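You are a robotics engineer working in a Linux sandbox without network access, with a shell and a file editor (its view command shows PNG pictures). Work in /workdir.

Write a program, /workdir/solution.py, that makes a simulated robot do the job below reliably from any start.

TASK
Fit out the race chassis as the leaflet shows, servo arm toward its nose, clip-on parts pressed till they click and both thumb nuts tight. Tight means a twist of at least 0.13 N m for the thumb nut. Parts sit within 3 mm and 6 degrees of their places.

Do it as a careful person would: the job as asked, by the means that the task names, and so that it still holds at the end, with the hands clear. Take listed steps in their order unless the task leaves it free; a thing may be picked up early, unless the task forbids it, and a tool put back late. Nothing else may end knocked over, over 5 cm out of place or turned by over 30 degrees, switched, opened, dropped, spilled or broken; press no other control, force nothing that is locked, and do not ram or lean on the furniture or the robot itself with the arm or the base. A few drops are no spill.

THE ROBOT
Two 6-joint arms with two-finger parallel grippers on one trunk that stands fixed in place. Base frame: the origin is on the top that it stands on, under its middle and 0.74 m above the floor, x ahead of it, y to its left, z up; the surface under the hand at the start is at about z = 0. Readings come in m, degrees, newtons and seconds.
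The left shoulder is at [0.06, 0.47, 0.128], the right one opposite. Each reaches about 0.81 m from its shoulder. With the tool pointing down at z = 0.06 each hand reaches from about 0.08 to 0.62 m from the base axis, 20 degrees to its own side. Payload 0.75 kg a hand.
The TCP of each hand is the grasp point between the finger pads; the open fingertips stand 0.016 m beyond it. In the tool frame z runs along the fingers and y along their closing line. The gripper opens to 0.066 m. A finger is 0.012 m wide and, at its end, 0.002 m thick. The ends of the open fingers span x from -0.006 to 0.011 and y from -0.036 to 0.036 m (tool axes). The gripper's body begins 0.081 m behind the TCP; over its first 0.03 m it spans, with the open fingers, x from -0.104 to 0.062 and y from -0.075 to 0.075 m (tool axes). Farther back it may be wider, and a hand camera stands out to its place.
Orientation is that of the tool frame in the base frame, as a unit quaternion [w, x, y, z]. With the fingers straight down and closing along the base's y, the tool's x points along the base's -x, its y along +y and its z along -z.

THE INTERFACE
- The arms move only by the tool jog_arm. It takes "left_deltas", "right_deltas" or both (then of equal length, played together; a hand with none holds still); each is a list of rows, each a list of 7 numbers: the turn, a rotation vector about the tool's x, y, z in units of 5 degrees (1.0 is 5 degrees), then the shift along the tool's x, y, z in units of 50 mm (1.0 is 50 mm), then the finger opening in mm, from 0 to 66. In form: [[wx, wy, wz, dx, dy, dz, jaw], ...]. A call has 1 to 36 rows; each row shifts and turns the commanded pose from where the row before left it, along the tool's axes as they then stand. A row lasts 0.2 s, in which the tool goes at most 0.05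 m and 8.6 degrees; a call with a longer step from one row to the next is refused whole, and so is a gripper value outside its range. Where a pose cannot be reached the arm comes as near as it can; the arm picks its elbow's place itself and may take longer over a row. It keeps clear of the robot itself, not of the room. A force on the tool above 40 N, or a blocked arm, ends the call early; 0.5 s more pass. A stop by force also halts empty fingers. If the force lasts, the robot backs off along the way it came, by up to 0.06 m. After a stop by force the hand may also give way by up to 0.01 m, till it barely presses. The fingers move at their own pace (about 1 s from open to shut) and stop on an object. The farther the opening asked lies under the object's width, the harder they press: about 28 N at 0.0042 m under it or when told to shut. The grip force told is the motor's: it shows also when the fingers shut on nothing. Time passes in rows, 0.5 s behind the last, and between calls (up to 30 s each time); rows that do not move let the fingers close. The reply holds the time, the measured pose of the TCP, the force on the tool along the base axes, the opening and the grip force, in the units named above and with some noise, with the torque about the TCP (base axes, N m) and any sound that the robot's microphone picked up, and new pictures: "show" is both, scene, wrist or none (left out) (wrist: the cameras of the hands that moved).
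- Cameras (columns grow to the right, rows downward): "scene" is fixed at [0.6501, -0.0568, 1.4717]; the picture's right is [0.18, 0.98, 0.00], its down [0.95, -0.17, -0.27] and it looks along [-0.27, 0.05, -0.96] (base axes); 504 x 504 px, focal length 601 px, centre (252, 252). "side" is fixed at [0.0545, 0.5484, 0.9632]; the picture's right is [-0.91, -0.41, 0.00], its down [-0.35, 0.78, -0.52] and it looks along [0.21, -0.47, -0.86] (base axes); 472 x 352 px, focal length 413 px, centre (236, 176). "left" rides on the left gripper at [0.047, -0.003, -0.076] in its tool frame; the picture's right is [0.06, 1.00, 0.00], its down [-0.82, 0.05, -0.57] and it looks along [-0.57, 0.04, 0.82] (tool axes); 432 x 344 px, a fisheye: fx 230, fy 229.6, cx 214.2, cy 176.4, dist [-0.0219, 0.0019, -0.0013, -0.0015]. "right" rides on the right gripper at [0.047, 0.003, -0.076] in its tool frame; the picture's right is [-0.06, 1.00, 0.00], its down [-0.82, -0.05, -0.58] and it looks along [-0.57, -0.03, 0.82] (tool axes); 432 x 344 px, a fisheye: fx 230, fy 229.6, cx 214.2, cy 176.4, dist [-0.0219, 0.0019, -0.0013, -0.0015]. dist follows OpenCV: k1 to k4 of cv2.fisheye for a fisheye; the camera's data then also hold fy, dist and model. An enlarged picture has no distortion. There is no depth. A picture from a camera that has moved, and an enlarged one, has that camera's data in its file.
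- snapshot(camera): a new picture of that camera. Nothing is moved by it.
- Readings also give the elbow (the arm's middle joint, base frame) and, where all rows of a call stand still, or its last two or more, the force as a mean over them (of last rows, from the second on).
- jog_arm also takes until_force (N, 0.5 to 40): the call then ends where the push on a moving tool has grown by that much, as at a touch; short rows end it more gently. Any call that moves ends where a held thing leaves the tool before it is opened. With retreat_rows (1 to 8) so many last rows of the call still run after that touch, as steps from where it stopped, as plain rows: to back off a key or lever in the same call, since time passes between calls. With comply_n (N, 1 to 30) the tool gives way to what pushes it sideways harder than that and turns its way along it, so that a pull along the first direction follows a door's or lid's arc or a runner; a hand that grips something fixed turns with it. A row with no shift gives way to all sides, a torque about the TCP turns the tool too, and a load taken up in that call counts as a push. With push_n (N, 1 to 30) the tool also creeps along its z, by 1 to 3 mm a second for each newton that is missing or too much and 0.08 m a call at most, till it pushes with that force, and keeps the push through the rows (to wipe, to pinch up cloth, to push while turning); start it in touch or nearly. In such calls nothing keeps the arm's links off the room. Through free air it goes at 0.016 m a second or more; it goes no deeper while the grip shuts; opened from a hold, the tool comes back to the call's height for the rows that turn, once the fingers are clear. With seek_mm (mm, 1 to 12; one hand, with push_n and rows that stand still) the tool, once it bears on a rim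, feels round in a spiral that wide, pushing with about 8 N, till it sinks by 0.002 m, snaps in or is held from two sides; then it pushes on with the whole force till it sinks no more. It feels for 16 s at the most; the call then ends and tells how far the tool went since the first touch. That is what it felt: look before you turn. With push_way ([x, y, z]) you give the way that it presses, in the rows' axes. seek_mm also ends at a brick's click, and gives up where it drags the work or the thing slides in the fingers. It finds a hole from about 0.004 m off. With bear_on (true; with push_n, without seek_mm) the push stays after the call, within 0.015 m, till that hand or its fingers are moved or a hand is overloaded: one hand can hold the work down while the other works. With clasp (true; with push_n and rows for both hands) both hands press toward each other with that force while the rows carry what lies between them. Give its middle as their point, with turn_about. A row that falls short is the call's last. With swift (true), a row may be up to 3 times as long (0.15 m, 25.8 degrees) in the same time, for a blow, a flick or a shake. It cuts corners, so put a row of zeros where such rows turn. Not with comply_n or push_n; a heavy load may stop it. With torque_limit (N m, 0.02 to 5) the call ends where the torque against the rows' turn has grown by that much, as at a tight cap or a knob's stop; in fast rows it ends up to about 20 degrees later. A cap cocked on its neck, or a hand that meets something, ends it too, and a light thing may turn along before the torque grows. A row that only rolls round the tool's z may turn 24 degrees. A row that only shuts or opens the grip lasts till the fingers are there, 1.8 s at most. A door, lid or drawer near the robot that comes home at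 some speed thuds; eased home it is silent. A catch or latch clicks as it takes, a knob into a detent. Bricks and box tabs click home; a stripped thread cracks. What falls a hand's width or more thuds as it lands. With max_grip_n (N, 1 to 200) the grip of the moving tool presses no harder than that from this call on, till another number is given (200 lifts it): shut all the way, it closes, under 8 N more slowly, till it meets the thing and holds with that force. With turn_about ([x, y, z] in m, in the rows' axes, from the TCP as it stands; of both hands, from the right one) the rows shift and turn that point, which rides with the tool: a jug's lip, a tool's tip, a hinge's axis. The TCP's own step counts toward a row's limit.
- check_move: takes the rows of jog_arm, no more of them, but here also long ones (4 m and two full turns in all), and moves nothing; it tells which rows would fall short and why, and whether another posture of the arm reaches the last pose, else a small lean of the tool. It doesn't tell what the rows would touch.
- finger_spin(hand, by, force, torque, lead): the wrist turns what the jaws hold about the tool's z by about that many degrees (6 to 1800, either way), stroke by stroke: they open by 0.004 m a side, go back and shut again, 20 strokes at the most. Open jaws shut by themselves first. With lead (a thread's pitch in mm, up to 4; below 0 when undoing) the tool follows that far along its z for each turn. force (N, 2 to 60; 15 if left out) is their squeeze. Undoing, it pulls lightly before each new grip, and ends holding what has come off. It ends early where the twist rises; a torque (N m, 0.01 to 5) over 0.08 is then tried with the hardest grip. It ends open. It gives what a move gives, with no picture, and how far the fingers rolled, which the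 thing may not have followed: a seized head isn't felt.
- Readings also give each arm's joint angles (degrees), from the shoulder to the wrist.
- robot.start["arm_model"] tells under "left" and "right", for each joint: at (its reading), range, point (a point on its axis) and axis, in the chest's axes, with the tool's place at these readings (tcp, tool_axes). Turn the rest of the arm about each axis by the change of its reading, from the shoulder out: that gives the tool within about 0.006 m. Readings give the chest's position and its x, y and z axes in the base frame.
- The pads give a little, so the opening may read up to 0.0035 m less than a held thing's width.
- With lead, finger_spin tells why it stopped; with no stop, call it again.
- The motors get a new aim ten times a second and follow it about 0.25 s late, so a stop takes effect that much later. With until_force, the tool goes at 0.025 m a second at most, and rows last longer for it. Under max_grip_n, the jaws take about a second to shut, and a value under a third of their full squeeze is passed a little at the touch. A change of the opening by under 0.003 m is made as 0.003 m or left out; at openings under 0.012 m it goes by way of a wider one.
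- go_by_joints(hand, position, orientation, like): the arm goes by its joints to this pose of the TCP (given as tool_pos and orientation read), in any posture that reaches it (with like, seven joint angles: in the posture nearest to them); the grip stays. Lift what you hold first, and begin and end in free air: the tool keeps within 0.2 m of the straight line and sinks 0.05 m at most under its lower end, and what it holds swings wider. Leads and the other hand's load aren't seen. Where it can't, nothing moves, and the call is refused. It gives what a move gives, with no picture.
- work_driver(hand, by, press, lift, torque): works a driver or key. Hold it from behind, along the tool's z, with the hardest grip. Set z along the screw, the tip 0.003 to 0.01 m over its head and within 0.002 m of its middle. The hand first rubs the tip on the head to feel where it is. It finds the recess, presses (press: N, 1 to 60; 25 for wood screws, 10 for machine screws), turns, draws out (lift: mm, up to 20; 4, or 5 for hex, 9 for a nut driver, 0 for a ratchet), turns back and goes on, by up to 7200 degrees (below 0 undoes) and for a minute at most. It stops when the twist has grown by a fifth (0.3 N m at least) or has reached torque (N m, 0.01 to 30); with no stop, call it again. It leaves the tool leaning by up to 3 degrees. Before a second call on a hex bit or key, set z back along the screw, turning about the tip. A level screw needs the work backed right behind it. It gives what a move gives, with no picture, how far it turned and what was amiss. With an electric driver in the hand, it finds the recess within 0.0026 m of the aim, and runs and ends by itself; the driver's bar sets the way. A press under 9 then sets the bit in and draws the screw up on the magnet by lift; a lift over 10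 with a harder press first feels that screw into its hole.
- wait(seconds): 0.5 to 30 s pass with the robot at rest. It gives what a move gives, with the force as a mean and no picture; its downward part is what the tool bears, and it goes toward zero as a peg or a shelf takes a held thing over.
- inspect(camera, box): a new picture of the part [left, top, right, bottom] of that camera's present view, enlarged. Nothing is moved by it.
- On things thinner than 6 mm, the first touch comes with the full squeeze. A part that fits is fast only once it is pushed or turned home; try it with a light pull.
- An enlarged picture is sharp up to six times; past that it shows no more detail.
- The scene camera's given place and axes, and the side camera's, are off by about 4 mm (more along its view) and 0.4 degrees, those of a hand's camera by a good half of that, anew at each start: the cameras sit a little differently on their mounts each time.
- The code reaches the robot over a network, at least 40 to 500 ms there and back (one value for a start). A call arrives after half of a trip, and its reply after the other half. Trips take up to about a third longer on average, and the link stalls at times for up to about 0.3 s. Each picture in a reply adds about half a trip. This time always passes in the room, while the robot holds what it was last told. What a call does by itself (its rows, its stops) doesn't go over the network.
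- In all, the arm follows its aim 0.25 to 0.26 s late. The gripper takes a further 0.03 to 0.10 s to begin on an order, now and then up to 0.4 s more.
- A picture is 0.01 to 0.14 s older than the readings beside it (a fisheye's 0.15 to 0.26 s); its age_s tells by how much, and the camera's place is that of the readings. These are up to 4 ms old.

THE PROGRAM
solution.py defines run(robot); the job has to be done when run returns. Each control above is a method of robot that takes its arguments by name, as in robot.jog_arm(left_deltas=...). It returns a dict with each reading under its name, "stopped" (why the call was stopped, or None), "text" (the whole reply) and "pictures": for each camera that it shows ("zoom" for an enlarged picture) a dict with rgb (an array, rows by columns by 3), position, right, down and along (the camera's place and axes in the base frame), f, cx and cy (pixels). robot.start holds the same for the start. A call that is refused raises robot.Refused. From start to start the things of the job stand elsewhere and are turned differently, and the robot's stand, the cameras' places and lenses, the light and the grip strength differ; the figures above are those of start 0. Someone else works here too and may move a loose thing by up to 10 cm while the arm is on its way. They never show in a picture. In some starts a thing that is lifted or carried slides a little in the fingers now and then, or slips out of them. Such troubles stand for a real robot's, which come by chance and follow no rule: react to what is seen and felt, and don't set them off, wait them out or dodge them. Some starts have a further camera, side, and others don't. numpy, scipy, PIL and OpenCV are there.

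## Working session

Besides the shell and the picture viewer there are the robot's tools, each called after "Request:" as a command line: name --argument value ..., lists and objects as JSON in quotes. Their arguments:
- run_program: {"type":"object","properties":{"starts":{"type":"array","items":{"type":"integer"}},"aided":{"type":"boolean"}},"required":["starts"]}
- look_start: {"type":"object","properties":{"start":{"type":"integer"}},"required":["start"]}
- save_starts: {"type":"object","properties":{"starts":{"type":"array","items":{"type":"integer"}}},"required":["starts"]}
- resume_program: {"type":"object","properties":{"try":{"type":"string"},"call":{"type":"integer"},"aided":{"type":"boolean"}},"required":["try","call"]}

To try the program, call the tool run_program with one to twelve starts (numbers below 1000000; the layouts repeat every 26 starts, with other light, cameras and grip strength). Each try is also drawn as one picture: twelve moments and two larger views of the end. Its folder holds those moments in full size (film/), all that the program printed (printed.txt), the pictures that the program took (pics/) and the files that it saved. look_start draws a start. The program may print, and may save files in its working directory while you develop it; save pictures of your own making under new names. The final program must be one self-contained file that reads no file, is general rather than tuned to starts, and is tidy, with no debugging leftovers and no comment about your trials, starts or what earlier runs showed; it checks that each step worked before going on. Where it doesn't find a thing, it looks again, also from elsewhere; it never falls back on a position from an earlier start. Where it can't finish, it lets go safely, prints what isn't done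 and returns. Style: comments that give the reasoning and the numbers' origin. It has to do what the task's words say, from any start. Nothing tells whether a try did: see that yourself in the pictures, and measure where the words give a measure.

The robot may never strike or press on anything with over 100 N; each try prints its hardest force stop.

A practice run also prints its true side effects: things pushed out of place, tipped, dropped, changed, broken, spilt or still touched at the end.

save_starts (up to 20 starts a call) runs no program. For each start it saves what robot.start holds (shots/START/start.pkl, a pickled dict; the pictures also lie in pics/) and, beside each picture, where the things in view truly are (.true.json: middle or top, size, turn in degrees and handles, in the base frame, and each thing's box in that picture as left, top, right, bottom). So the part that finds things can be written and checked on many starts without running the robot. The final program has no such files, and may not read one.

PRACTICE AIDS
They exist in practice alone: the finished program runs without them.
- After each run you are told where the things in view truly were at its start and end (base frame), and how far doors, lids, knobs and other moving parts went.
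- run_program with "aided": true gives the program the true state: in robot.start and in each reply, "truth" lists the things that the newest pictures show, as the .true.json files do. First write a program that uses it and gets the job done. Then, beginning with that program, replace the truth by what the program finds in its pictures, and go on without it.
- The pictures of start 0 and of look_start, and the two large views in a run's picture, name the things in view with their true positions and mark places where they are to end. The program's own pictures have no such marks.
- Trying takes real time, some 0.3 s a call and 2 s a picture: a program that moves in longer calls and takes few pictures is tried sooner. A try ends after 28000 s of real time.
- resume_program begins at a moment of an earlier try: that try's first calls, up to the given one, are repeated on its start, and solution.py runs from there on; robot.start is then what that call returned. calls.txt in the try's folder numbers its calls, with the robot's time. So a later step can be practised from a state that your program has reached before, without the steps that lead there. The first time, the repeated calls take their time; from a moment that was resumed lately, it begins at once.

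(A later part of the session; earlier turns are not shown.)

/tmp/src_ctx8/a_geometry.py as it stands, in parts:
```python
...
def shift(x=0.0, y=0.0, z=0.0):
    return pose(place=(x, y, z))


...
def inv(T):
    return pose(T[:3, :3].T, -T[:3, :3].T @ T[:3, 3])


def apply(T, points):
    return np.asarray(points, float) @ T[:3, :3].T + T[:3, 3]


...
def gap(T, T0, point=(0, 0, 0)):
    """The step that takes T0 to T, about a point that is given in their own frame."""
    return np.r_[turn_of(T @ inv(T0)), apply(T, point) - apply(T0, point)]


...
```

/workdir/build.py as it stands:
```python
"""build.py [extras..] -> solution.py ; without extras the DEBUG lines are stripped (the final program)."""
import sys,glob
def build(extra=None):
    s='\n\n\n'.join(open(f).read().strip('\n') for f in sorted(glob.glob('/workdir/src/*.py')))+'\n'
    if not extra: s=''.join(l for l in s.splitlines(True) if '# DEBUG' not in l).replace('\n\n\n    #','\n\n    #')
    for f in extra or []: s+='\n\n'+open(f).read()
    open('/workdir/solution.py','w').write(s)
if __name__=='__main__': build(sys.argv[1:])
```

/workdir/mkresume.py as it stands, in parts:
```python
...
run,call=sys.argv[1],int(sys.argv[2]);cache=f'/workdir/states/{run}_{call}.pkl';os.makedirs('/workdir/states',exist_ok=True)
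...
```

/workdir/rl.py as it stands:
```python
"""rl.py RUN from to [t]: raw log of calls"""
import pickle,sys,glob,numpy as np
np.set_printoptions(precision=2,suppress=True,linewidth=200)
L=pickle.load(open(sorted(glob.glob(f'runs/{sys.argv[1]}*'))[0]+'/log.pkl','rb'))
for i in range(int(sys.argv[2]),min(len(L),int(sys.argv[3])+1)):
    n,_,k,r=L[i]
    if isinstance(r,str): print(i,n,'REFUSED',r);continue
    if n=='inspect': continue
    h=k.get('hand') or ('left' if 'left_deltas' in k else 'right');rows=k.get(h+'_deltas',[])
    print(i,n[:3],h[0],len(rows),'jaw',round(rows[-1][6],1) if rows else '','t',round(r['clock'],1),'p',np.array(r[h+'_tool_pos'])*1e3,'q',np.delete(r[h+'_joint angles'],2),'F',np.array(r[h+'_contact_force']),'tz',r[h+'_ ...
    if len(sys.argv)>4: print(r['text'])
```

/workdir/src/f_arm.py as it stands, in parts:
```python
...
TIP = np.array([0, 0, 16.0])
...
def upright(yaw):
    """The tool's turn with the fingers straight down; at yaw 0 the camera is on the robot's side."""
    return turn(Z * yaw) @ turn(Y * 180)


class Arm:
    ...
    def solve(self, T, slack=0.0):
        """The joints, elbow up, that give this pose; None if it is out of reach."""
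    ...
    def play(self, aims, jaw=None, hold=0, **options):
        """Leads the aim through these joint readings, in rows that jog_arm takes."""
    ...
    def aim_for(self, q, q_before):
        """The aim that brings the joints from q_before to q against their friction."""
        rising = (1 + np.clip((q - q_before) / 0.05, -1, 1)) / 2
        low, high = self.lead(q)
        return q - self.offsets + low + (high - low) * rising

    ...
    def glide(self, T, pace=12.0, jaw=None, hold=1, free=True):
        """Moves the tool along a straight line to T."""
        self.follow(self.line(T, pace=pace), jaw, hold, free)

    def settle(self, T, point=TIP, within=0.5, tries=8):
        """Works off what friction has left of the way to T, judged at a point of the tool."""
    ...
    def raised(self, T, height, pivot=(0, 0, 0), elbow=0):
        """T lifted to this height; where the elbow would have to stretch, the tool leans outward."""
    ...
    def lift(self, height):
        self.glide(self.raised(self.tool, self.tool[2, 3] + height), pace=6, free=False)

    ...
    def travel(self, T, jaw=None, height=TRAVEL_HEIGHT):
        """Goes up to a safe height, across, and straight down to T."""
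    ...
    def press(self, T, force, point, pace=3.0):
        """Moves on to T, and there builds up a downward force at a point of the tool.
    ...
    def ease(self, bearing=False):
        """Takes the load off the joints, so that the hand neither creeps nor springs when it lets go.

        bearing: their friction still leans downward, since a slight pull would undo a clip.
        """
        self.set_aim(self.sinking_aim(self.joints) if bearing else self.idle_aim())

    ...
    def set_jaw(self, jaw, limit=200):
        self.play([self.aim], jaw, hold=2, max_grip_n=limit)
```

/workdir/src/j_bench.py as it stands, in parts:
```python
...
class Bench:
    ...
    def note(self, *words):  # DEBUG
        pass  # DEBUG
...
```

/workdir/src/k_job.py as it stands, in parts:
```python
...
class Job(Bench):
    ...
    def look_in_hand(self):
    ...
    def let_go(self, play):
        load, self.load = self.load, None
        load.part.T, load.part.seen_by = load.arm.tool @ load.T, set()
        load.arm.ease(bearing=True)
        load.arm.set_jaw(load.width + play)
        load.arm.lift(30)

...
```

```bash
cd /workdir && cat mkresume.py replay.py && cat x8.py | head -40; python rl.py 032_start3 426 437 | cut -c1-160; head -c 1200 shots/27/pics/*left*.true.json 2>/dev/null || ls shots | head
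```

```text
"""mkresume.py RUN CALL [test.py]: solution.py that takes up the Job state of RUN after CALL, and runs test(J) (default: the rest of the job)."""
import sys,pickle,base64,zlib,io,contextlib,numpy as np,os
from replay import replay
import build
run,call=sys.argv[1],int(sys.argv[2]);cache=f'/workdir/states/{run}_{call}.pkl';os.makedirs('/workdir/states',exist_ok=True)
if not os.path.exists(cache):
    box={}
    def patch(G,F):
        init=G['Job'].__init__
        def new(s,r): init(s,r);box['J']=s;box['start']=r.start
        G['Job'].__init__=new;G['Job'].show=G['Job'].keep=lambda *a,**k:None
    with contextlib.redirect_stdout(io.StringIO()): G=replay(run,patch,stop=call)
    J=box['J'];st={k:v for k,v in box['start'].items() if k!='pictures'}
    st['pictures']={n:{**p,'rgb':np.zeros_like(p['rgb'])} for n,p in box['start']['pictures'].items()}
    S=dict(start=st,chassis=J.chassis,active=J.active.name,boards=[(G['BOARDS'].index(b),T) for b,T in J.boards],
      arms=[{k:getattr(a,k) for k in 'offsets mount trim aim jaw in_step'.split()} for a in J.arms],
      parts=[dict(T=p.T,seat=p.seat,last_seen=p.last_seen,seen_by=[a.name for a in p.seen_by]) for p in J.parts],
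      load=J.load and (J.load.arm.name,J.parts.index(J.load.part),J.load.T,J.load.width,J.load.expected))
    pickle.dump(S,open(cache,'wb'))
blob=base64.b64encode(zlib.compress(open(cache,'rb').read())).decode()
open('/tmp/res.py','w').write(f'STATE={blob!r}\n'+'''
def test(J):
    J.get_ready=lambda:None
    J.do()
def run(robot):
    import base64,zlib
    S=pickle.loads(zlib.decompress(base64.b64decode(STATE)))
    R=Rec(robot);now=robot.start;R.start=S['start'];J=Job(R);J.R=R;t0=time.process_time()
    arms={a.name:a for a in J.arms}
    for a,s in zip(J.arms,S['arms']): a.__dict__.update(s)
    rep=now if 'left_joint angles' in now else R.wait(seconds=0.5)
    for a in J.arms: a.take_in(rep)
    J.chassis,J.active,J.boards=S['chassis'],arms[S['active']],[(BOARDS[k],T) for k,T in S['boards']]
    for p,s in zip(J.parts,S['parts']): p.__dict__.update(s);p.seen_by={arms[n] for n in s['seen_by']}
    if S['load']:
        n,k,T,w,e=S['load'];J.load=Load(arms[n],J.parts[k],T,w,False);J.load.expected=e
    try: test(J)
    finally: R.save()
    print('cpu',round(time.process_time()-t0),'calls',len(R.log))
''')
os.chdir('/workdir');build.build(['rec.py','/tmp/res.py']+sys.argv[3:])
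"""replay(run, patch): runs a try's own solution.py against its log."""
import pickle,glob,os,sys
class End(BaseException): pass
def replay(run,patch=None,source=None,stop=None):
    run=glob.glob(f'/workdir/runs/{run}*')[0];L=pickle.load(open(run+'/log.pkl','rb'))
    class Refused(Exception): pass
    class Fake:
        start=L[0][1];k=0
        def __getattr__(s,n):
            def f(**kw):
                s.k+=1
                if s.k>=len(L) or (stop and s.k>stop): raise End()
                assert L[s.k][0]==n,(s.k,L[s.k][0],n)
                if isinstance(L[s.k][3],str): raise Refused(L[s.k][3])
                return L[s.k][3]
            return f
    Fake.Refused=Refused
    G={'__name__':'sol'};exec(compile(open(source or run+'/solution.py').read(),'sol','exec'),G)
    G['Rec'].save=lambda s:None
    os.makedirs('/tmp/rp',exist_ok=True);os.chdir('/tmp/rp');F=Fake()
    if patch: patch(G,F)
    try: G['run'](F)
    except End: pass
    os.chdir('/workdir');return G
def run(robot):
    R=Rec(robot);J=Job(R);J.R=R;a=J.arms[0];rng=np.random.default_rng(0)
    J.park(J.arms[1])
    def gbj(aim):
        T=a.place(aim);x,y,z,w=Rotation.from_matrix(T[:3,:3]).as_quat()
        a.call('go_by_joints',hand=a.name,position=(T[:3,3]/1000).tolist(),orientation=[float(v) for v in (w,x,y,z)],like=np.insert(aim,2,0).tolist())
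        a.aim=aim.copy()
    for elbow in (37,46,60,90):
        for r in np.arange(620,200,-1.0):
            T0=shift(*(a.shoulder[:2]+r*unit([1,-1.15])),150)@upright(-49)
            q=a.solve(T0)
            if q is not None and q[2]>elbow: break
        a.travel(T0,OPEN)
        for mode in ('rows','gbj','gbj+wait'):
            a.trim[:]=0;E=[];S=[];t0=a.reply['clock']
            for k in range(10):
                T=shift(*rng.uniform(-3,3,2),3*(-1)**k)@T0;q=a.solve(T,slack=10);q0=a.joints;aim=a.aim_for(q,q0)
                if mode=='rows': a.play([aim+(0,0,0,0,0,1.2),aim],hold=1)
                else:
                    gbj(aim)
                    if mode!='gbj': a.call('wait',seconds=0.6)
                e=gap(a.tool,T,TIP);E.append(e[3:]);S.append((a.joints-q)*np.sign(q-q0))
            E=np.array(E);S=np.array(S)
            print(elbow,round(r),mode,'rms',np.sqrt((E**2).mean(0)),'std up',E[::2].std(0),'down',E[1::2].std(0),'joint over',S.mean(0),'std',S.std(0),'t',round((a.reply['clock']-t0)/10,2))
        print(a.reply['text'][:100])
    R.save()
426 jog l 5 jaw 0.0 t 858.6 p [386.1   6.8  85.8] q [ 53.1  36.3  64.2   5.3  66.4 -23.8] F [ 0.6 -0.8  6.7] tz 0.03 w 14.6 29.4  
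427 jog l 4 jaw 0.0 t 860.1 p [386.2   7.   85.6] q [ 53.1  36.2  64.5   5.3  66.1 -23.8] F [ 0.2 -1.7 10.3] tz 0.05 w 14.6 29.2  
428 jog l 5 jaw 0.0 t 861.8 p [386.1   7.1  85.6] q [ 53.3  36.2  64.5   4.8  66.1 -23.6] F [ 6.8 -9.3 17.9] tz -0.02 w 14.6 28.8  
429 jog l 6 jaw 0.0 t 863.7 p [386.3   7.6  85.7] q [ 53.2  36.2  64.5   4.8  66.2 -24. ] F [  5.3 -10.9  17.4] tz 0.03 w 14.6 29.5  
430 go_ l 0 jaw  t 864.6 p [386.2   7.5  86. ] q [ 53.3  36.2  64.4   4.8  66.3 -24. ] F [-4.5  6.1  2. ] tz -0.04 w 14.6 29.0  
433 go_ l 0 jaw  t 866.4 p [386.3   7.3  86. ] q [ 53.3  36.2  64.3   4.8  66.3 -24. ] F [-4.9  5.8  2.7] tz 0.03 w 14.6 29.0  
434 jog l 3 jaw 22.0 t 868.8 p [386.6   7.4  86. ] q [ 53.3  36.2  64.3   4.7  66.3 -24. ] F [-1.9  1.8 -0.2] tz 0.0 w 21.6 0.0  
435 jog l 7 jaw 22.0 t 870.8 p [386.5   7.1 115.6] q [ 53.3  35.3  60.3   4.5  71.3 -23.2] F [ 3.8 -3.5 -4.4] tz 0.04 w 21.6 0.1  
436 jog l 4 jaw 22.0 t 872.3 p [386.6   7.5 168.8] q [ 53.3  35.   50.7   4.3  81.  -22.1] F [-0.3  0.7 -5.7] tz 0.08 w 21.6 0.2  
437 jog l 9 jaw 0.0 t 874.8 p [386.7   6.1 168.4] q [ 55.1  41.6  38.1  -0.6  92.1 -34. ] F [-10.   13.9  -5.1] tz 0.04 w 0.0 22.1  
{"time_s": 0.0, "things": [{"name": "steering servo", "centre": [0.234, 0.149, 0.028], "size": [0.02, 0.054, 0.044], "yaw": -90.0, "tilt": 0, "foot_top_z": [0.006, 0.05], "box": [258, -34, 300, 10]}, {"name": "radio receiver", "centre": [0.423, 0.197, 0.014], "size": [0.034, 0.024, 0.016], "yaw": 147.0, "tilt": 0, "foot_top_z": [0.006, 0.022], "box": [275, 104, 304, 133]}, {"name": "speed controller", "centre": [0.388, 0.136, 0.017], "size": [0.04, 0.037, 0.022], "yaw": 63.0, "tilt": 0, "foot_top_z": [0.006, 0.028], "box": [235, 75, 276, 114]}, {"name": "brushless motor", "centre": [0.247, -0.488, 0.024], "size": [0.036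, 0.065, 0.036], "yaw": -98.0, "tilt": 3, "foot_top_z": [0.005, 0.043]}, {"name": "race battery", "centre": [0.232, -0.395, 0.019], "size": [0.047, 0.096, 0.025], "yaw": -28.0, "tilt": 0, "foot_top_z": [0.006, 0.031], "box": [-20, 47, -12, 63]}, {"name": "battery brace", "centre": [0.455, -0.508, 0.014], "size": [0.018, 0.14, 0.015], "yaw": -98.0, "tilt": 0, "foot_top_z": [0.006, 0.021], "box": [-38, 111, -16, 165]}, {"name": "buggy wing", "centre": [0.433, -0.43, 0.02], "size": [0.056, 0.154, 0.028], "yaw": -98.0, "tilt": 0, "foot_top_z": [0.006, 0.034], "box": [-38
```

```bash
cd /workdir && export OMP_NUM_THREADS=1 OPENBLAS_NUM_THREADS=1 && sed -i "s|run=glob.glob(f'/workdir/runs/{run}\*')\[0\]|run=sorted(glob.glob(f'/workdir/runs/{run}*'))[0]|" replay.py && cat > x9.py <<'EOF'
def tr(J,a):
    r=J.robot.inspect(camera=a.name,box=[100,60,330,290])
    t=r.get('truth');t=t['things'] if isinstance(t,dict) else t
    for x in t or []:
        if 'servo' in x['name']: print('   ',{k:v for k,v in x.items() if k!='box'})
def test(J):
    L=J.load;a=L.arm;part=L.part;seat=part.seats[0]
    tr(J,a)
    tool=J.chassis@seat@inv(L.T)
    def rep(tag): J.note(tag,gap(a.tool@L.T,J.chassis@seat),np.array(a.reply[a.name+'_contact_force']),J.sounds)
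    a.press(tool,12,L.T[:3,3]);rep('again 12')
    a.call('wait',seconds=4);rep('waited')
    base=a.aim.copy()
    for d in (-2,-4,-6,-8,-4,0,2,4,6,8,10,12,14,16):
        if J.clicked: break
        a.play([base+(0,0,0,0,0,d+1.2),base+(0,0,0,0,0,d)],hold=2);rep(f'roll {d}');tr(J,a)
    a.ease(bearing=True);J.look_in_hand();tr(J,a)
EOF
time python mkresume.py 032_start3 429 x9.py
```

```text
real	0m59.281s
user	0m57.693s
sys	0m0.962s
```

Request:
resume_program --try "032_start3" --call 429 --aided true

```text
start 3: the program ran to its end; ended at 878 s after 12 calls; force stops 0; side effects: racer horn is still touched; picture: runs/033_start3/film.png
truly, at the start (base frame, m): steering servo middle [0.273, 0.127, 0.028], turned -48.0 degrees; radio receiver middle [0.272, 0.25, 0.014], turned -136.0 degrees; speed controller middle [0.468, 0.161, 0.017], turned -176.0 degrees; brushless motor middle [0.236, -0.491, 0.022], turned -83.0 degrees; race battery middle [0.303, -0.388, 0.019], turned -90.0 degrees; battery brace middle [0.496, -0.51, 0.014], turned 145.0 degrees; buggy wing middle [0.461, -0.388, 0.02], turned -90.0 degrees; servo arm middle [0.329, 0.135, 0.013], turned -131.0 degrees; receiver cover middle [0.341, 0.287, 0.015], turned -149.0 degrees; cooling fan middle [0.388, 0.219, 0.012], turned -65.0 degrees; heat sink middle [0.41, -0.517, 0.019], turned -112.0 degrees; thumb nut middle [0.5, 0.11, 0.009], turned -61.0 degrees; thumb nut middle [0.531, 0.161, 0.008], turned -132.0 degrees; wing clamp middle [0.51, 0.248, 0.013], turned 0.0 degrees; race chassis middle [0.375, -0.115, 0.052], turned -90.0 degrees; set-up jig middle [0.375, -0.104, 0.007], turned -90.0 degrees
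truly, at the end (base frame, m): steering servo middle [0.374, -0.001, 0.05], turned -90.0 degrees; radio receiver middle [0.345, -0.045, 0.036], turned -90.0 degrees; speed controller middle [0.404, -0.046, 0.039], turned 90.0 degrees; brushless motor middle [0.236, -0.491, 0.022], turned -83.0 degrees; race battery middle [0.303, -0.388, 0.019], turned -90.0 degrees; battery brace middle [0.496, -0.51, 0.014], turned 145.0 degrees; buggy wing middle [0.461, -0.388, 0.02], turned -90.0 degrees; servo arm middle [0.385, 0.008, 0.074], turned -97.0 degrees; receiver cover middle [0.346, -0.046, 0.039], turned 90.0 degrees; cooling fan middle [0.404, -0.046, 0.053], turned -180.0 degrees; heat sink middle [0.41, -0.517, 0.019], turned -112.0 degrees; thumb nut middle [0.5, 0.11, 0.009], turned -62.0 degrees; thumb nut middle [0.531, 0.161, 0.008], turned -132.0 degrees; wing clamp middle [0.51, 0.248, 0.013], turned 0.0 degrees; set-up jig middle [0.375, -0.104, 0.007], turned -90.0 degrees; race chassis middle [0.375, -0.115, 0.052], turned -90.0 degrees
    {'name': 'steering servo', 'centre': [0.375, -0.001, 0.05], 'size': [0.02, 0.054, 0.044], 'yaw': -90.0, 'tilt': 1, 'foot_top_z': [0.028, 0.072]}
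    {'name': 'servo arm', 'centre': [0.384, 0.008, 0.074], 'size': [0.032, 0.016, 0.013], 'yaw': -91.0, 'tilt': 1, 'foot_top_z': [0.067, 0.081]}
[2] again 12 [ 0.5  -0.34 -0.5  -0.23  2.1  -0.37] [-2.9  1.1 13.3] []
[3] waited [ 0.61 -0.31 -0.45 -0.22  2.24 -0.39] [-1.3  0.7 14.2] []
[4] roll -2 [ 0.79 -0.83 -2.36 -0.17  2.29 -0.41] [ 0.5 -1.7 16.7] []
    {'name': 'steering servo', 'centre': [0.374, -0.001, 0.05], 'size': [0.02, 0.054, 0.044], 'yaw': -90.0, 'tilt': 1, 'foot_top_z': [0.028, 0.072]}
    {'name': 'servo arm', 'centre': [0.385, 0.008, 0.074], 'size': [0.032, 0.016, 0.013], 'yaw': -93.0, 'tilt': 2, 'foot_top_z': [0.068, 0.081]}
[6] roll -4 [ 0.96 -1.42 -3.95 -0.04  2.2  -0.5 ] [ 2.4 -5.9 17.3] []
    {'name': 'steering servo', 'centre': [0.374, -0.001, 0.05], 'size': [0.02, 0.054, 0.044], 'yaw': -90.0, 'tilt': 1, 'foot_top_z': [0.028, 0.072]}
    {'name': 'servo arm', 'centre': [0.385, 0.008, 0.074], 'size': [0.032, 0.016, 0.013], 'yaw': -94.0, 'tilt': 2, 'foot_top_z': [0.067, 0.081]}
[8] roll -6 [ 1.16 -1.94 -6.38 -0.38  2.06 -1.32] [ 3.9 -8.2 15.8] ['snap']
    {'name': 'steering servo', 'centre': [0.374, -0.001, 0.05], 'size': [0.02, 0.054, 0.044], 'yaw': -90.0, 'tilt': 1, 'foot_top_z': [0.028, 0.072]}
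    {'name': 'servo arm', 'centre': [0.385, 0.008, 0.074], 'size': [0.032, 0.016, 0.013], 'yaw': -97.0, 'tilt': 3, 'foot_top_z': [0.066, 0.081]}
[11] in hand 0.77 [ 0.   -2.34  0.56 -0.06  0.09 -0.15]  14.6
    {'name': 'steering servo', 'centre': [0.374, -0.001, 0.05], 'size': [0.02, 0.054, 0.044], 'yaw': -90.0, 'tilt': 1, 'foot_top_z': [0.028, 0.072]}
    {'name': 'servo arm', 'centre': [0.385, 0.008, 0.074], 'size': [0.032, 0.016, 0.013], 'yaw': -97.0, 'tilt': 3, 'foot_top_z': [0.067, 0.081]}
cpu 0 calls 13
```

```bash
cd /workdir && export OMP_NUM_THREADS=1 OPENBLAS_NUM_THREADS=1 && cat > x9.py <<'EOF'
def tr(J,a):
    r=J.robot.inspect(camera=a.name,box=[100,60,330,290])
    t=r.get('truth');t=t['things'] if isinstance(t,dict) else t
    print('   ',[(x['name'],x['centre'],x['yaw'],x['tilt'],x['foot_top_z']) for x in t or [] if 'servo' in x['name']])
def test(J):
    L=J.load;arm=L.arm;part=L.part;seat=part.seats[0]
    J.let_go(6);tr(J,arm)
    rise=part.entry+4
    top = apply(J.chassis @ seat, (0, 0, part.shape.corners[:, 2].max() + rise))
    over=arm.raised(shift(*top) @ upright(90 * arm.side) @ shift(*-TIP), 0, TIP, elbow=52)
    arm.travel(over,7);arm.settle(over,within=0.6);print(arm.width)
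    for force in (6,10,14,17,21,24):
        if J.clicked: break
        arm.press(shift(z=-rise) @ over, force, TIP)
        J.note('top press', arm.name, force, gap(arm.tool, shift(z=-rise) @ over, TIP), np.array(arm.reply[arm.name + '_contact_force']), J.sounds,arm.width);tr(J,arm)
    arm.ease();arm.lift(30);tr(J,arm)
EOF
python mkresume.py 032_start3 429 x9.py
```

```text
(no output)
```

Request:
resume_program --try "032_start3" --call 429 --aided true

```text
start 3: the program crashed; ended at 891 s after 20 calls; force stops 1, the hardest at 40 N; side effects: racer horn is still touched; picture: runs/034_start3/film.png
truly, at the start (base frame, m): steering servo middle [0.273, 0.127, 0.028], turned -48.0 degrees; radio receiver middle [0.272, 0.25, 0.014], turned -136.0 degrees; speed controller middle [0.468, 0.161, 0.017], turned -176.0 degrees; brushless motor middle [0.236, -0.491, 0.022], turned -83.0 degrees; race battery middle [0.303, -0.388, 0.019], turned -90.0 degrees; battery brace middle [0.496, -0.51, 0.014], turned 145.0 degrees; buggy wing middle [0.461, -0.388, 0.02], turned -90.0 degrees; servo arm middle [0.329, 0.135, 0.013], turned -131.0 degrees; receiver cover middle [0.341, 0.287, 0.015], turned -149.0 degrees; cooling fan middle [0.388, 0.219, 0.012], turned -65.0 degrees; heat sink middle [0.41, -0.517, 0.019], turned -112.0 degrees; thumb nut middle [0.5, 0.11, 0.009], turned -61.0 degrees; thumb nut middle [0.531, 0.161, 0.008], turned -132.0 degrees; wing clamp middle [0.51, 0.248, 0.013], turned 0.0 degrees; race chassis middle [0.375, -0.115, 0.052], turned -90.0 degrees; set-up jig middle [0.375, -0.104, 0.007], turned -90.0 degrees
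truly, at the end (base frame, m): steering servo middle [0.375, -0.001, 0.05], turned -90.0 degrees; speed controller middle [0.404, -0.046, 0.039], turned 90.0 degrees; brushless motor middle [0.236, -0.491, 0.022], turned -83.0 degrees; race battery middle [0.303, -0.388, 0.019], turned -90.0 degrees; battery brace middle [0.496, -0.51, 0.014], turned 145.0 degrees; buggy wing middle [0.461, -0.388, 0.02], turned -90.0 degrees; servo arm middle [0.385, 0.007, 0.074], turned -91.0 degrees; receiver cover middle [0.346, -0.046, 0.039], turned 90.0 degrees; cooling fan middle [0.404, -0.046, 0.053], turned -180.0 degrees; heat sink middle [0.41, -0.517, 0.019], turned -112.0 degrees; thumb nut middle [0.5, 0.11, 0.009], turned -62.0 degrees; thumb nut middle [0.531, 0.161, 0.008], turned -132.0 degrees; wing clamp middle [0.51, 0.248, 0.013], turned 0.0 degrees; set-up jig middle [0.375, -0.104, 0.007], turned -90.0 degrees; race chassis middle [0.375, -0.115, 0.052], turned -90.0 degrees; radio parts board middle [0.387, 0.196, 0.003], turned -90.0 degrees
    [('steering servo', [0.374, -0.001, 0.05], -90.0, 0, [0.028, 0.072]), ('servo arm', [0.385, 0.007, 0.075], -91.0, 0, [0.068, 0.081])]
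7.2
[10] top press left 6 [ 0.07  0.04 -0.05 -0.33  0.61  0.94] [ 0.5 -0.9 12.7] [] 7.3
    [('steering servo', [0.375, -0.002, 0.05], -90.0, 0, [0.028, 0.072]), ('servo arm', [0.385, 0.006, 0.073], -91.0, 9, [0.064, 0.083])]
[12] top press left 10 [ 0.15  0.05 -0.02 -0.42  0.93  1.03] [-0.3  2.7 13.4] [] 7.3
    [('steering servo', [0.375, -0.002, 0.05], -90.0, 0, [0.028, 0.072]), ('servo arm', [0.385, 0.007, 0.073], -91.0, 9, [0.064, 0.083])]
[14] top press left 14 [ 0.33  0.14 -0.02 -0.74  1.47  0.9 ] [-2.9  4.4 16.6] [] 7.3
    [('steering servo', [0.375, -0.002, 0.05], -90.0, 1, [0.028, 0.072]), ('servo arm', [0.385, 0.007, 0.073], -91.0, 9, [0.064, 0.083])]
[16] top press left 17 [ 0.31  0.13 -0.02 -0.84  1.68  0.7 ] [  9.1 -12.7  27.2] [] 7.3
    [('steering servo', [0.375, -0.001, 0.05], -90.0, 1, [0.028, 0.071]), ('servo arm', [0.385, 0.007, 0.073], -91.0, 9, [0.064, 0.083])]
[18] top press left 21 [ 0.21  0.04 -0.01 -0.81  2.05  0.82] [ 11.7 -17.   32.7] [] 7.3
    [('steering servo', [0.375, -0.001, 0.05], -90.0, 1, [0.028, 0.072]), ('servo arm', [0.385, 0.007, 0.073], -91.0, 9, [0.064, 0.083])]
Traceback (most recent call last):
  File "solution.py", line 2433, in run
    try: test(J)
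         ~~~~^^^
  File "solution.py", line 2451, in test
    arm.press(shift(z=-rise) @ over, force, TIP)
    ~~~~~~~~~^^^^^^^^^^^^^^^^^^^^^^^^^^^^^^^^^^^
  File "solution.py", line 1130, in press
    self.play(aims + [aims[-1] + give * (k + 1) / steps for k in range(steps)], hold=1)
    ~~~~~~~~~^^^^^^^^^^^^^^^^^^^^^^^^^^^^^^^^^^^^^^^^^^^^^^^^^^^^^^^^^^^^^^^^^^^^^^^^^^
  File "solution.py", line 996, in play
    self.lose_step(reply['stopped'] or 'out of reach')
    ~~~~~~~~~~~~~~^^^^^^^^^^^^^^^^^^^^^^^^^^^^^^^^^^^^
  File "solution.py", line 960, in lose_step
    raise Stopped(why)
<run_path>.Stopped: stopped in row 8 (left hand): the force on the tool passed its limit at 40 N (the readings are from after the stop); the commanded pose is now the measured one
```

```bash
cd /workdir && export OMP_NUM_THREADS=1 OPENBLAS_NUM_THREADS=1 && cat > x9.py <<'EOF'
def tr(J,a):
    r=J.robot.inspect(camera=a.name,box=[100,60,330,290])
    t=r.get('truth');t=t['things'] if isinstance(t,dict) else t
    return [(x['centre'],x['yaw'],x['tilt'],x['foot_top_z']) for x in t or [] if 'servo arm' in x['name']]
def test(J):
    L=J.load;arm=L.arm;part=L.part;seat=part.seats[0]
    J.let_go(6)
    rise=part.entry+1
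    top = apply(J.chassis @ seat, (0, 0, part.shape.corners[:, 2].max() + rise))
    over0=arm.raised(shift(*top) @ upright(90 * arm.side) @ shift(*-TIP), 0, TIP, elbow=52)
    arm.travel(over0,7)
    for jaw in (7,0):
      arm.set_jaw(jaw)
      for dx in (2,1,0,-1,-2,-3,-4,-5):
        over=over0@shift(x=dx)
        arm.glide(over);arm.settle(over,within=0.5)
        arm.press(shift(z=-rise+0.5) @ over, 1, TIP)
        J.note('top', jaw, dx, gap(arm.tool, shift(z=-rise) @ over0, TIP), np.array(arm.reply[arm.name + '_contact_force'])[2], J.sounds,tr(J,arm))
        arm.ease()
        arm.lift(8)
        if J.clicked: return
EOF
python mkresume.py 032_start3 429 x9.py
```

```text
(no output)
```

Request:
resume_program --try "032_start3" --call 429 --aided true

```text
start 3: the program ran to its end; ended at 988 s after 113 calls; force stops 0; side effects: none; picture: runs/035_start3/film.png
truly, at the start (base frame, m): steering servo middle [0.273, 0.127, 0.028], turned -48.0 degrees; radio receiver middle [0.272, 0.25, 0.014], turned -136.0 degrees; speed controller middle [0.468, 0.161, 0.017], turned -176.0 degrees; brushless motor middle [0.236, -0.491, 0.022], turned -83.0 degrees; race battery middle [0.303, -0.388, 0.019], turned -90.0 degrees; battery brace middle [0.496, -0.51, 0.014], turned 145.0 degrees; buggy wing middle [0.461, -0.388, 0.02], turned -90.0 degrees; servo arm middle [0.329, 0.135, 0.013], turned -131.0 degrees; receiver cover middle [0.341, 0.287, 0.015], turned -149.0 degrees; cooling fan middle [0.388, 0.219, 0.012], turned -65.0 degrees; heat sink middle [0.41, -0.517, 0.019], turned -112.0 degrees; thumb nut middle [0.5, 0.11, 0.009], turned -61.0 degrees; thumb nut middle [0.531, 0.161, 0.008], turned -132.0 degrees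; wing clamp middle [0.51, 0.248, 0.013], turned 0.0 degrees; race chassis middle [0.375, -0.115, 0.052], turned -90.0 degrees; set-up jig middle [0.375, -0.104, 0.007], turned -90.0 degrees
truly, at the end (base frame, m): steering servo middle [0.376, -0.002, 0.05], turned -90.0 degrees; speed controller middle [0.404, -0.047, 0.039], turned 90.0 degrees; brushless motor middle [0.236, -0.491, 0.022], turned -83.0 degrees; race battery middle [0.303, -0.388, 0.019], turned -90.0 degrees; battery brace middle [0.496, -0.51, 0.014], turned 145.0 degrees; buggy wing middle [0.461, -0.388, 0.02], turned -90.0 degrees; servo arm middle [0.387, 0.005, 0.075], turned -96.0 degrees; receiver cover middle [0.346, -0.046, 0.039], turned 90.0 degrees; cooling fan middle [0.404, -0.047, 0.053], turned -180.0 degrees; heat sink middle [0.41, -0.517, 0.019], turned -112.0 degrees; thumb nut middle [0.5, 0.11, 0.009], turned -62.0 degrees; thumb nut middle [0.531, 0.161, 0.008], turned -132.0 degrees; wing clamp middle [0.51, 0.248, 0.013], turned 0.0 degrees; race chassis middle [0.375, -0.115, 0.052], turned -90.0 degrees; set-up jig middle [0.375, -0.104, 0.007], turned -90.0 degrees; radio parts board middle [0.387, 0.196, 0.003], turned -90.0 degrees
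[11] top 7 2 [ 0.07 -0.05 -0.04  0.34  2.18  1.65] 8.8 [] [([0.385, 0.006, 0.074], -90.0, 6, [0.066, 0.082])]
[17] top 7 1 [-0.12  0.05 -0.19  0.28  0.25  1.27] 14.6 [] [([0.386, 0.005, 0.074], -90.0, 3, [0.067, 0.081])]
[24] top 7 0 [-0.    0.06 -0.1  -0.25  0.1   1.95] 1.8 [] [([0.385, 0.006, 0.075], -91.0, 4, [0.067, 0.082])]
[32] top 7 -1 [-0.14 -0.04 -0.03 -0.22 -0.75  1.18] 10.3 [] [([0.386, 0.006, 0.074], -91.0, 6, [0.066, 0.082])]
[38] top 7 -2 [-0.04  0.1  -0.19 -0.92 -2.39  1.95] 10.4 [] [([0.386, 0.005, 0.075], -92.0, 2, [0.068, 0.081])]
[44] top 7 -3 [ 0.03  0.04 -0.08 -0.3  -3.51  1.44] 13.7 [] [([0.386, 0.005, 0.074], -92.0, 5, [0.066, 0.082])]
[52] top 7 -4 [-0.17 -0.04 -0.06 -0.71 -4.33  1.87] 14.8 [] [([0.386, 0.005, 0.074], -91.0, 5, [0.067, 0.082])]
[57] top 7 -5 [-0.15  0.01  0.07 -1.04 -5.23  1.77] 14.6 [] [([0.385, 0.005, 0.074], -90.0, 5, [0.067, 0.082])]
[64] top 0 2 [-0.29 -0.17 -0.19  0.78  1.49  1.62] 12.0 [] [([0.386, 0.005, 0.074], -88.0, 1, [0.068, 0.081])]
[70] top 0 1 [ 0.04  0.04 -0.2   0.11  2.2   0.66] 15.6 [] [([0.386, 0.006, 0.073], -90.0, 7, [0.065, 0.082])]
[77] top 0 0 [-0.04 -0.03  0.1   1.13  0.97  0.77] 11.2 [] [([0.386, 0.006, 0.073], -93.0, 8, [0.065, 0.082])]
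[83] top 0 -1 [ 0.11  0.07 -0.09 -0.46 -0.39  0.94] 11.5 [] [([0.386, 0.006, 0.074], -95.0, 7, [0.065, 0.082])]
[92] top 0 -2 [-0.16  0.02  0.01  0.64 -2.35  1.48] 13.6 [] [([0.387, 0.005, 0.074], -94.0, 5, [0.066, 0.082])]
[99] top 0 -3 [-0.26 -0.04  0.09  0.43 -3.67  2.69] 4.3 [] [([0.386, 0.005, 0.075], -96.0, 1, [0.068, 0.081])]
[106] top 0 -4 [-0.24 -0.2   0.09  0.26 -4.27  2.39] 8.3 [] [([0.387, 0.005, 0.075], -96.0, 0, [0.068, 0.081])]
[111] top 0 -5 [-0.09 -0.04  0.02 -0.02 -5.23  2.06] 12.8 [] [([0.387, 0.005, 0.075], -96.0, 0, [0.068, 0.081])]
cpu 1 calls 114
```

```bash
cd /workdir && export OMP_NUM_THREADS=1 OPENBLAS_NUM_THREADS=1 && cat > x9.py <<'EOF'
def tr(J,a):
    r=J.robot.inspect(camera=a.name,box=[100,60,330,290])
    t=r.get('truth');t=t['things'] if isinstance(t,dict) else t
    return [(x['centre'],x['yaw'],x['tilt'],x['foot_top_z']) for x in t or [] if 'servo' in x['name']]
def test(J):
    L=J.load;arm=L.arm;part=L.part;seat=part.seats[0];held=arm.tool.copy()
    J.let_go(6)
    rise=part.entry+4
    top = apply(J.chassis @ seat, (0, 0, part.shape.corners[:, 2].max() + rise))
    over=arm.raised(shift(*top) @ upright(90 * arm.side) @ shift(*-TIP), 0, TIP, elbow=52)@shift(x=-4)
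    arm.travel(over,0);arm.settle(over,within=0.5)
    for force in (6,10,14,17,21):
        if J.clicked: break
        arm.press(shift(z=-rise) @ over, force, TIP)
        J.note('top press', arm.name, force, gap(arm.tool, shift(z=-rise) @ over, TIP), np.array(arm.reply[arm.name + '_contact_force']), J.sounds,tr(J,arm))
    arm.ease();arm.lift(30);arm.set_jaw(30);print(tr(J,arm))
    arm.glide(shift(z=15)@held);arm.settle(shift(z=15)@held);arm.glide(held,pace=4);arm.settle(held,tries=3);arm.ease();arm.set_jaw(0)
    print('held',arm.width,J.sounds,tr(J,arm))
    base=arm.aim.copy()
    for d in (3,6,10):
        arm.play([base+(0,0,0,0,0,d)],hold=3);J.note('roll',d,arm.reading[5]-base[5],arm.reply['left_ft_torque'][2],J.sounds,tr(J,arm))
    arm.ease();arm.set_jaw(30);print('open',J.sounds,tr(J,arm))
    arm.glide(held);arm.settle(held,tries=3);arm.ease();arm.set_jaw(0)
    for k in range(4):
        arm.lift(3);J.note('lift',gap(arm.tool,held)[3:],arm.reply['left_contact_force'],arm.width,J.sounds,tr(J,arm))
EOF
python mkresume.py 032_start3 429 x9.py
```

```text
(no output)
```

Request:
resume_program --try "032_start3" --call 429 --aided true

```text
start 3: the program ran to its end; ended at 924 s after 53 calls; force stops 0; side effects: racer horn is still touched; picture: runs/036_start3/film.png
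truly, at the start (base frame, m): steering servo middle [0.273, 0.127, 0.028], turned -48.0 degrees; radio receiver middle [0.272, 0.25, 0.014], turned -136.0 degrees; speed controller middle [0.468, 0.161, 0.017], turned -176.0 degrees; brushless motor middle [0.236, -0.491, 0.022], turned -83.0 degrees; race battery middle [0.303, -0.388, 0.019], turned -90.0 degrees; battery brace middle [0.496, -0.51, 0.014], turned 145.0 degrees; buggy wing middle [0.461, -0.388, 0.02], turned -90.0 degrees; servo arm middle [0.329, 0.135, 0.013], turned -131.0 degrees; receiver cover middle [0.341, 0.287, 0.015], turned -149.0 degrees; cooling fan middle [0.388, 0.219, 0.012], turned -65.0 degrees; heat sink middle [0.41, -0.517, 0.019], turned -112.0 degrees; thumb nut middle [0.5, 0.11, 0.009], turned -61.0 degrees; thumb nut middle [0.531, 0.161, 0.008], turned -132.0 degrees; wing clamp middle [0.51, 0.248, 0.013], turned 0.0 degrees; race chassis middle [0.375, -0.115, 0.052], turned -90.0 degrees; set-up jig middle [0.375, -0.104, 0.007], turned -90.0 degrees
truly, at the end (base frame, m): steering servo middle [0.375, -0.002, 0.05], turned -90.0 degrees; speed controller middle [0.404, -0.046, 0.039], turned 90.0 degrees; brushless motor middle [0.236, -0.491, 0.022], turned -83.0 degrees; race battery middle [0.303, -0.388, 0.019], turned -90.0 degrees; battery brace middle [0.496, -0.51, 0.014], turned 145.0 degrees; buggy wing middle [0.461, -0.388, 0.02], turned -90.0 degrees; servo arm middle [0.385, 0.006, 0.091], turned -82.0 degrees; receiver cover middle [0.346, -0.046, 0.039], turned 90.0 degrees; cooling fan middle [0.404, -0.046, 0.053], turned -180.0 degrees; heat sink middle [0.41, -0.517, 0.019], turned -112.0 degrees; thumb nut middle [0.5, 0.11, 0.009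], turned -62.0 degrees; thumb nut middle [0.531, 0.161, 0.008], turned -132.0 degrees; wing clamp middle [0.51, 0.248, 0.013], turned 0.0 degrees; set-up jig middle [0.375, -0.104, 0.007], turned -90.0 degrees; race chassis middle [0.375, -0.115, 0.052], turned -90.0 degrees; radio parts board middle [0.387, 0.196, 0.003], turned -90.0 degrees
[8] top press left 6 [-0.04 -0.05 -0.21 -0.26  0.43  0.79] [ 3.9 -6.4 16.8] [] [([0.375, -0.002, 0.05], -90.0, 0, [0.028, 0.072]), ([0.385, 0.006, 0.073], -91.0, 6, [0.065, 0.082])]
[10] top press left 10 [ 0.17  0.01 -0.17 -0.37  1.2   0.55] [-2.1  1.8 13.6] [] [([0.375, -0.002, 0.05], -90.0, 0, [0.028, 0.072]), ([0.385, 0.007, 0.073], -91.0, 8, [0.064, 0.082])]
[12] top press left 14 [ 0.35  0.08 -0.17 -0.58  1.74  0.63] [-1.8  3.2 16. ] [] [([0.375, -0.001, 0.05], -90.0, 1, [0.028, 0.072]), ([0.385, 0.007, 0.073], -91.0, 8, [0.064, 0.082])]
[14] top press left 17 [ 0.35  0.14 -0.21 -0.81  1.65  0.42] [ 10.5 -14.4  28.4] [] [([0.375, -0.001, 0.05], -90.0, 1, [0.028, 0.072]), ([0.384, 0.007, 0.073], -91.0, 7, [0.065, 0.082])]
[16] top press left 21 [ 0.27  0.08 -0.16 -0.77  2.12  0.43] [ 12.  -17.9  32.9] [] [([0.374, -0.001, 0.05], -90.0, 1, [0.028, 0.072]), ([0.384, 0.007, 0.073], -91.0, 7, [0.064, 0.082])]
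[([0.374, -0.001, 0.05], -90.0, 0, [0.028, 0.072]), ([0.385, 0.006, 0.075], -91.0, 0, [0.068, 0.081])]
held 14.6 [] [([0.375, -0.001, 0.05], -90.0, 0, [0.028, 0.072]), ([0.385, 0.006, 0.075], -90.0, 0, [0.069, 0.082])]
[32] roll 3 2.62 -0.04 [] [([0.375, -0.002, 0.05], -90.0, 0, [0.028, 0.072]), ([0.385, 0.006, 0.075], -88.0, 0, [0.069, 0.082])]
[34] roll 6 5.37 -0.05 [] [([0.375, -0.002, 0.05], -90.0, 0, [0.028, 0.072]), ([0.385, 0.006, 0.075], -85.0, 1, [0.069, 0.082])]
[36] roll 10 9.68 0.01 [] [([0.375, -0.002, 0.05], -90.0, 0, [0.028, 0.072]), ([0.384, 0.007, 0.075], -81.0, 2, [0.068, 0.082])]
open [] [([0.375, -0.002, 0.05], -89.0, 0, [0.028, 0.072]), ([0.384, 0.006, 0.075], -80.0, 0, [0.068, 0.081])]
[47] lift [-0.2   1.09  1.09] [2.2, -1.2, -6.3] 14.6 [] [([0.375, -0.002, 0.05], -90.0, 0, [0.028, 0.072]), ([0.384, 0.006, 0.079], -83.0, 1, [0.072, 0.086])]
[49] lift [-0.02  1.08  4.49] [1.5, -1.9, -6.0] 14.6 [] [([0.375, -0.002, 0.05], -90.0, 0, [0.028, 0.072]), ([0.385, 0.006, 0.082], -83.0, 1, [0.076, 0.089])]
[51] lift [0.95 0.79 9.53] [6.5, -8.4, -2.5] 14.6 [] [([0.375, -0.002, 0.05], -90.0, 0, [0.028, 0.072]), ([0.385, 0.006, 0.087], -82.0, 1, [0.081, 0.094])]
[53] lift [ 0.74  1.08 13.03] [1.3, -0.9, -5.8] 14.6 [] [([0.375, -0.002, 0.05], -90.0, 0, [0.028, 0.072]), ([0.385, 0.006, 0.091], -82.0, 1, [0.084, 0.097])]
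cpu 0 calls 54
```

```bash
cd /workdir && export OMP_NUM_THREADS=1 OPENBLAS_NUM_THREADS=1 && cat > x9.py <<'EOF'
def tr(J,a):
    r=J.robot.inspect(camera=a.name,box=[100,60,330,290])
    t=r.get('truth');t=t['things'] if isinstance(t,dict) else t
    return [(x['centre'][2],x['yaw'],x['tilt']) for x in t or [] if 'servo' in x['name']]
def test(J):
    L=J.load;arm=L.arm;part=L.part;seat=part.seats[0];held=arm.tool.copy()
    tool=J.chassis@seat@inv(L.T)
    def rep(*tag): J.note(*tag,gap(arm.tool,tool,L.T[:3,3]),np.array(arm.reply[arm.name+'_contact_force']),arm.reply['left_ft_torque'][2],J.sounds,tr(J,arm))
    for trial in range(5):
        for force in (10,13,16):
            if J.clicked: break
            arm.press(tool,force,L.T[:3,3]);rep('press',force);base=arm.aim.copy()
            for d in (2,-2,0):
                if J.clicked: break
                arm.play([base+(0,0,0,0,0,d)],hold=1);rep('  twist',d)
        arm.ease(bearing=True);rep('eased')
        if trial==0:
            base=arm.aim.copy()
            for d in (3,6,0):
                arm.play([base+(0,0,0,0,0,d)],hold=3);rep('roll',d)
        for k in range(6):
            if not J.clicked: break
            arm.play([arm.aim_for(arm.solve(shift(z=3*k+2)@arm.tool),arm.joints)],hold=1);rep('pull',k)
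        if J.clicked: return
        arm.glide(tool@shift(z=-0.5));arm.ease();arm.set_jaw(22);arm.glide(held);arm.settle(held,tries=3);arm.ease();arm.set_jaw(0)
        J.sounds.clear();L.expected=L.T;J.look_in_hand();tool=J.chassis@seat@inv(L.T)
EOF
python mkresume.py 032_start3 429 x9.py
```

```text
(no output)
```

Request:
resume_program --try "032_start3" --call 429 --aided true

```text
start 3: the program ran to its end; ended at 887 s after 30 calls; force stops 0; side effects: racer horn is still touched; picture: runs/037_start3/film.png
truly, at the start (base frame, m): steering servo middle [0.273, 0.127, 0.028], turned -48.0 degrees; radio receiver middle [0.272, 0.25, 0.014], turned -136.0 degrees; speed controller middle [0.468, 0.161, 0.017], turned -176.0 degrees; brushless motor middle [0.236, -0.491, 0.022], turned -83.0 degrees; race battery middle [0.303, -0.388, 0.019], turned -90.0 degrees; battery brace middle [0.496, -0.51, 0.014], turned 145.0 degrees; buggy wing middle [0.461, -0.388, 0.02], turned -90.0 degrees; servo arm middle [0.329, 0.135, 0.013], turned -131.0 degrees; receiver cover middle [0.341, 0.287, 0.015], turned -149.0 degrees; cooling fan middle [0.388, 0.219, 0.012], turned -65.0 degrees; heat sink middle [0.41, -0.517, 0.019], turned -112.0 degrees; thumb nut middle [0.5, 0.11, 0.009], turned -61.0 degrees; thumb nut middle [0.531, 0.161, 0.008], turned -132.0 degrees; wing clamp middle [0.51, 0.248, 0.013], turned 0.0 degrees; race chassis middle [0.375, -0.115, 0.052], turned -90.0 degrees; set-up jig middle [0.375, -0.104, 0.007], turned -90.0 degrees
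truly, at the end (base frame, m): steering servo middle [0.375, -0.001, 0.095], turned -91.0 degrees; speed controller middle [0.404, -0.046, 0.039], turned 90.0 degrees; brushless motor middle [0.236, -0.491, 0.022], turned -83.0 degrees; race battery middle [0.303, -0.388, 0.019], turned -90.0 degrees; battery brace middle [0.496, -0.51, 0.014], turned 145.0 degrees; buggy wing middle [0.461, -0.388, 0.02], turned -90.0 degrees; servo arm middle [0.384, 0.008, 0.119], turned -92.0 degrees; receiver cover middle [0.346, -0.046, 0.039], turned 90.0 degrees; cooling fan middle [0.404, -0.046, 0.053], turned -180.0 degrees; heat sink middle [0.41, -0.517, 0.019], turned -112.0 degrees; thumb nut middle [0.5, 0.11, 0.009], turned -62.0 degrees; thumb nut middle [0.531, 0.161, 0.008], turned -132.0 degrees; wing clamp middle [0.51, 0.248, 0.013], turned 0.0 degrees; race chassis middle [0.375, -0.115, 0.052], turned -90.0 degrees; set-up jig middle [0.375, -0.104, 0.007], turned -90.0 degrees; radio parts board middle [0.387, 0.196, 0.003], turned -90.0 degrees
[2] press 10 [ 0.56 -0.28 -0.52 -0.34  1.91 -0.28] [-4.5  3.9 10.8] 0.03 [] [(0.05, -90.0, 1), (0.075, -91.0, 1)]
[4]   twist 2 [ 0.42  0.13  1.2  -0.28  1.88 -0.38] [ 3.6 -7.8 15.5] -0.04 [] [(0.05, -90.0, 1), (0.074, -89.0, 1)]
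[6]   twist -2 [ 0.68 -0.79 -2.18 -0.15  1.85 -0.39] [ 1.7 -2.6 15.3] 0.0 [] [(0.05, -90.0, 1), (0.074, -93.0, 1)]
[8]   twist 0 [ 0.71 -0.36 -0.98 -0.25  1.96 -0.31] [-1.2  0.1 12.8] -0.02 [] [(0.05, -90.0, 1), (0.074, -91.0, 1)]
[10] press 13 [ 0.67 -0.43 -0.56 -0.4   1.85 -1.41] [  8.3 -13.   19.7] 0.01 ['snap'] [(0.05, -90.0, 1), (0.073, -91.0, 2)]
[12] eased [ 0.62 -0.36 -0.47 -0.41  1.73 -1.4 ] [-0.7 -0.7  6.3] -0.02 ['snap'] [(0.05, -90.0, 1), (0.074, -91.0, 2)]
[14] roll 3 [ 0.44  0.06  1.28 -0.27  1.58 -1.28] [0.9 0.7 5.5] -0.15 ['snap'] [(0.05, -89.0, 1), (0.074, -90.0, 2)]
[16] roll 6 [ 0.15  0.7   3.59 -0.25  1.21 -1.26] [ 1.4 -0.8  5.3] -0.35 ['snap'] [(0.05, -89.0, 1), (0.074, -89.0, 2)]
[18] roll 0 [ 0.37 -0.26 -0.17 -0.24  0.97 -1.26] [-2.1  1.9  2.7] 0.1 ['snap'] [(0.05, -91.0, 1), (0.074, -92.0, 2)]
[20] pull 0 [ 0.41 -0.14 -0.29 -0.61  1.01  0.93] [ 3.3 -5.7 -4.2] -0.01 ['snap'] [(0.052, -91.0, 2), (0.076, -92.0, 2)]
[22] pull 1 [ 0.38 -0.12 -0.29 -0.6   1.27  3.04] [ 0.5 -1.7 -7.1] 0.06 ['snap'] [(0.055, -91.0, 2), (0.078, -92.0, 2)]
[24] pull 2 [ 0.43 -0.1  -0.35 -0.85  1.49  8.64] [ 1.  -1.4 -7.8] 0.07 ['snap'] [(0.06, -91.0, 2), (0.084, -92.0, 2)]
[26] pull 3 [ 0.59 -0.17 -0.52 -0.67  2.12 17.52] [ 0.  -0.3 -6.4] -0.02 ['snap'] [(0.069, -91.0, 2), (0.093, -92.0, 2)]
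[28] pull 4 [ 0.58 -0.11 -0.65 -0.97  2.14 28.24] [ 0.2  0.1 -7.1] -0.01 ['snap'] [(0.08, -91.0, 2), (0.103, -92.0, 2)]
[30] pull 5 [ 0.59 -0.15 -0.57 -0.23  1.54 42.24] [ 1.3 -2.1 -6.6] -0.04 ['snap'] [(0.095, -91.0, 2), (0.118, -92.0, 2)]
cpu 0 calls 31
```

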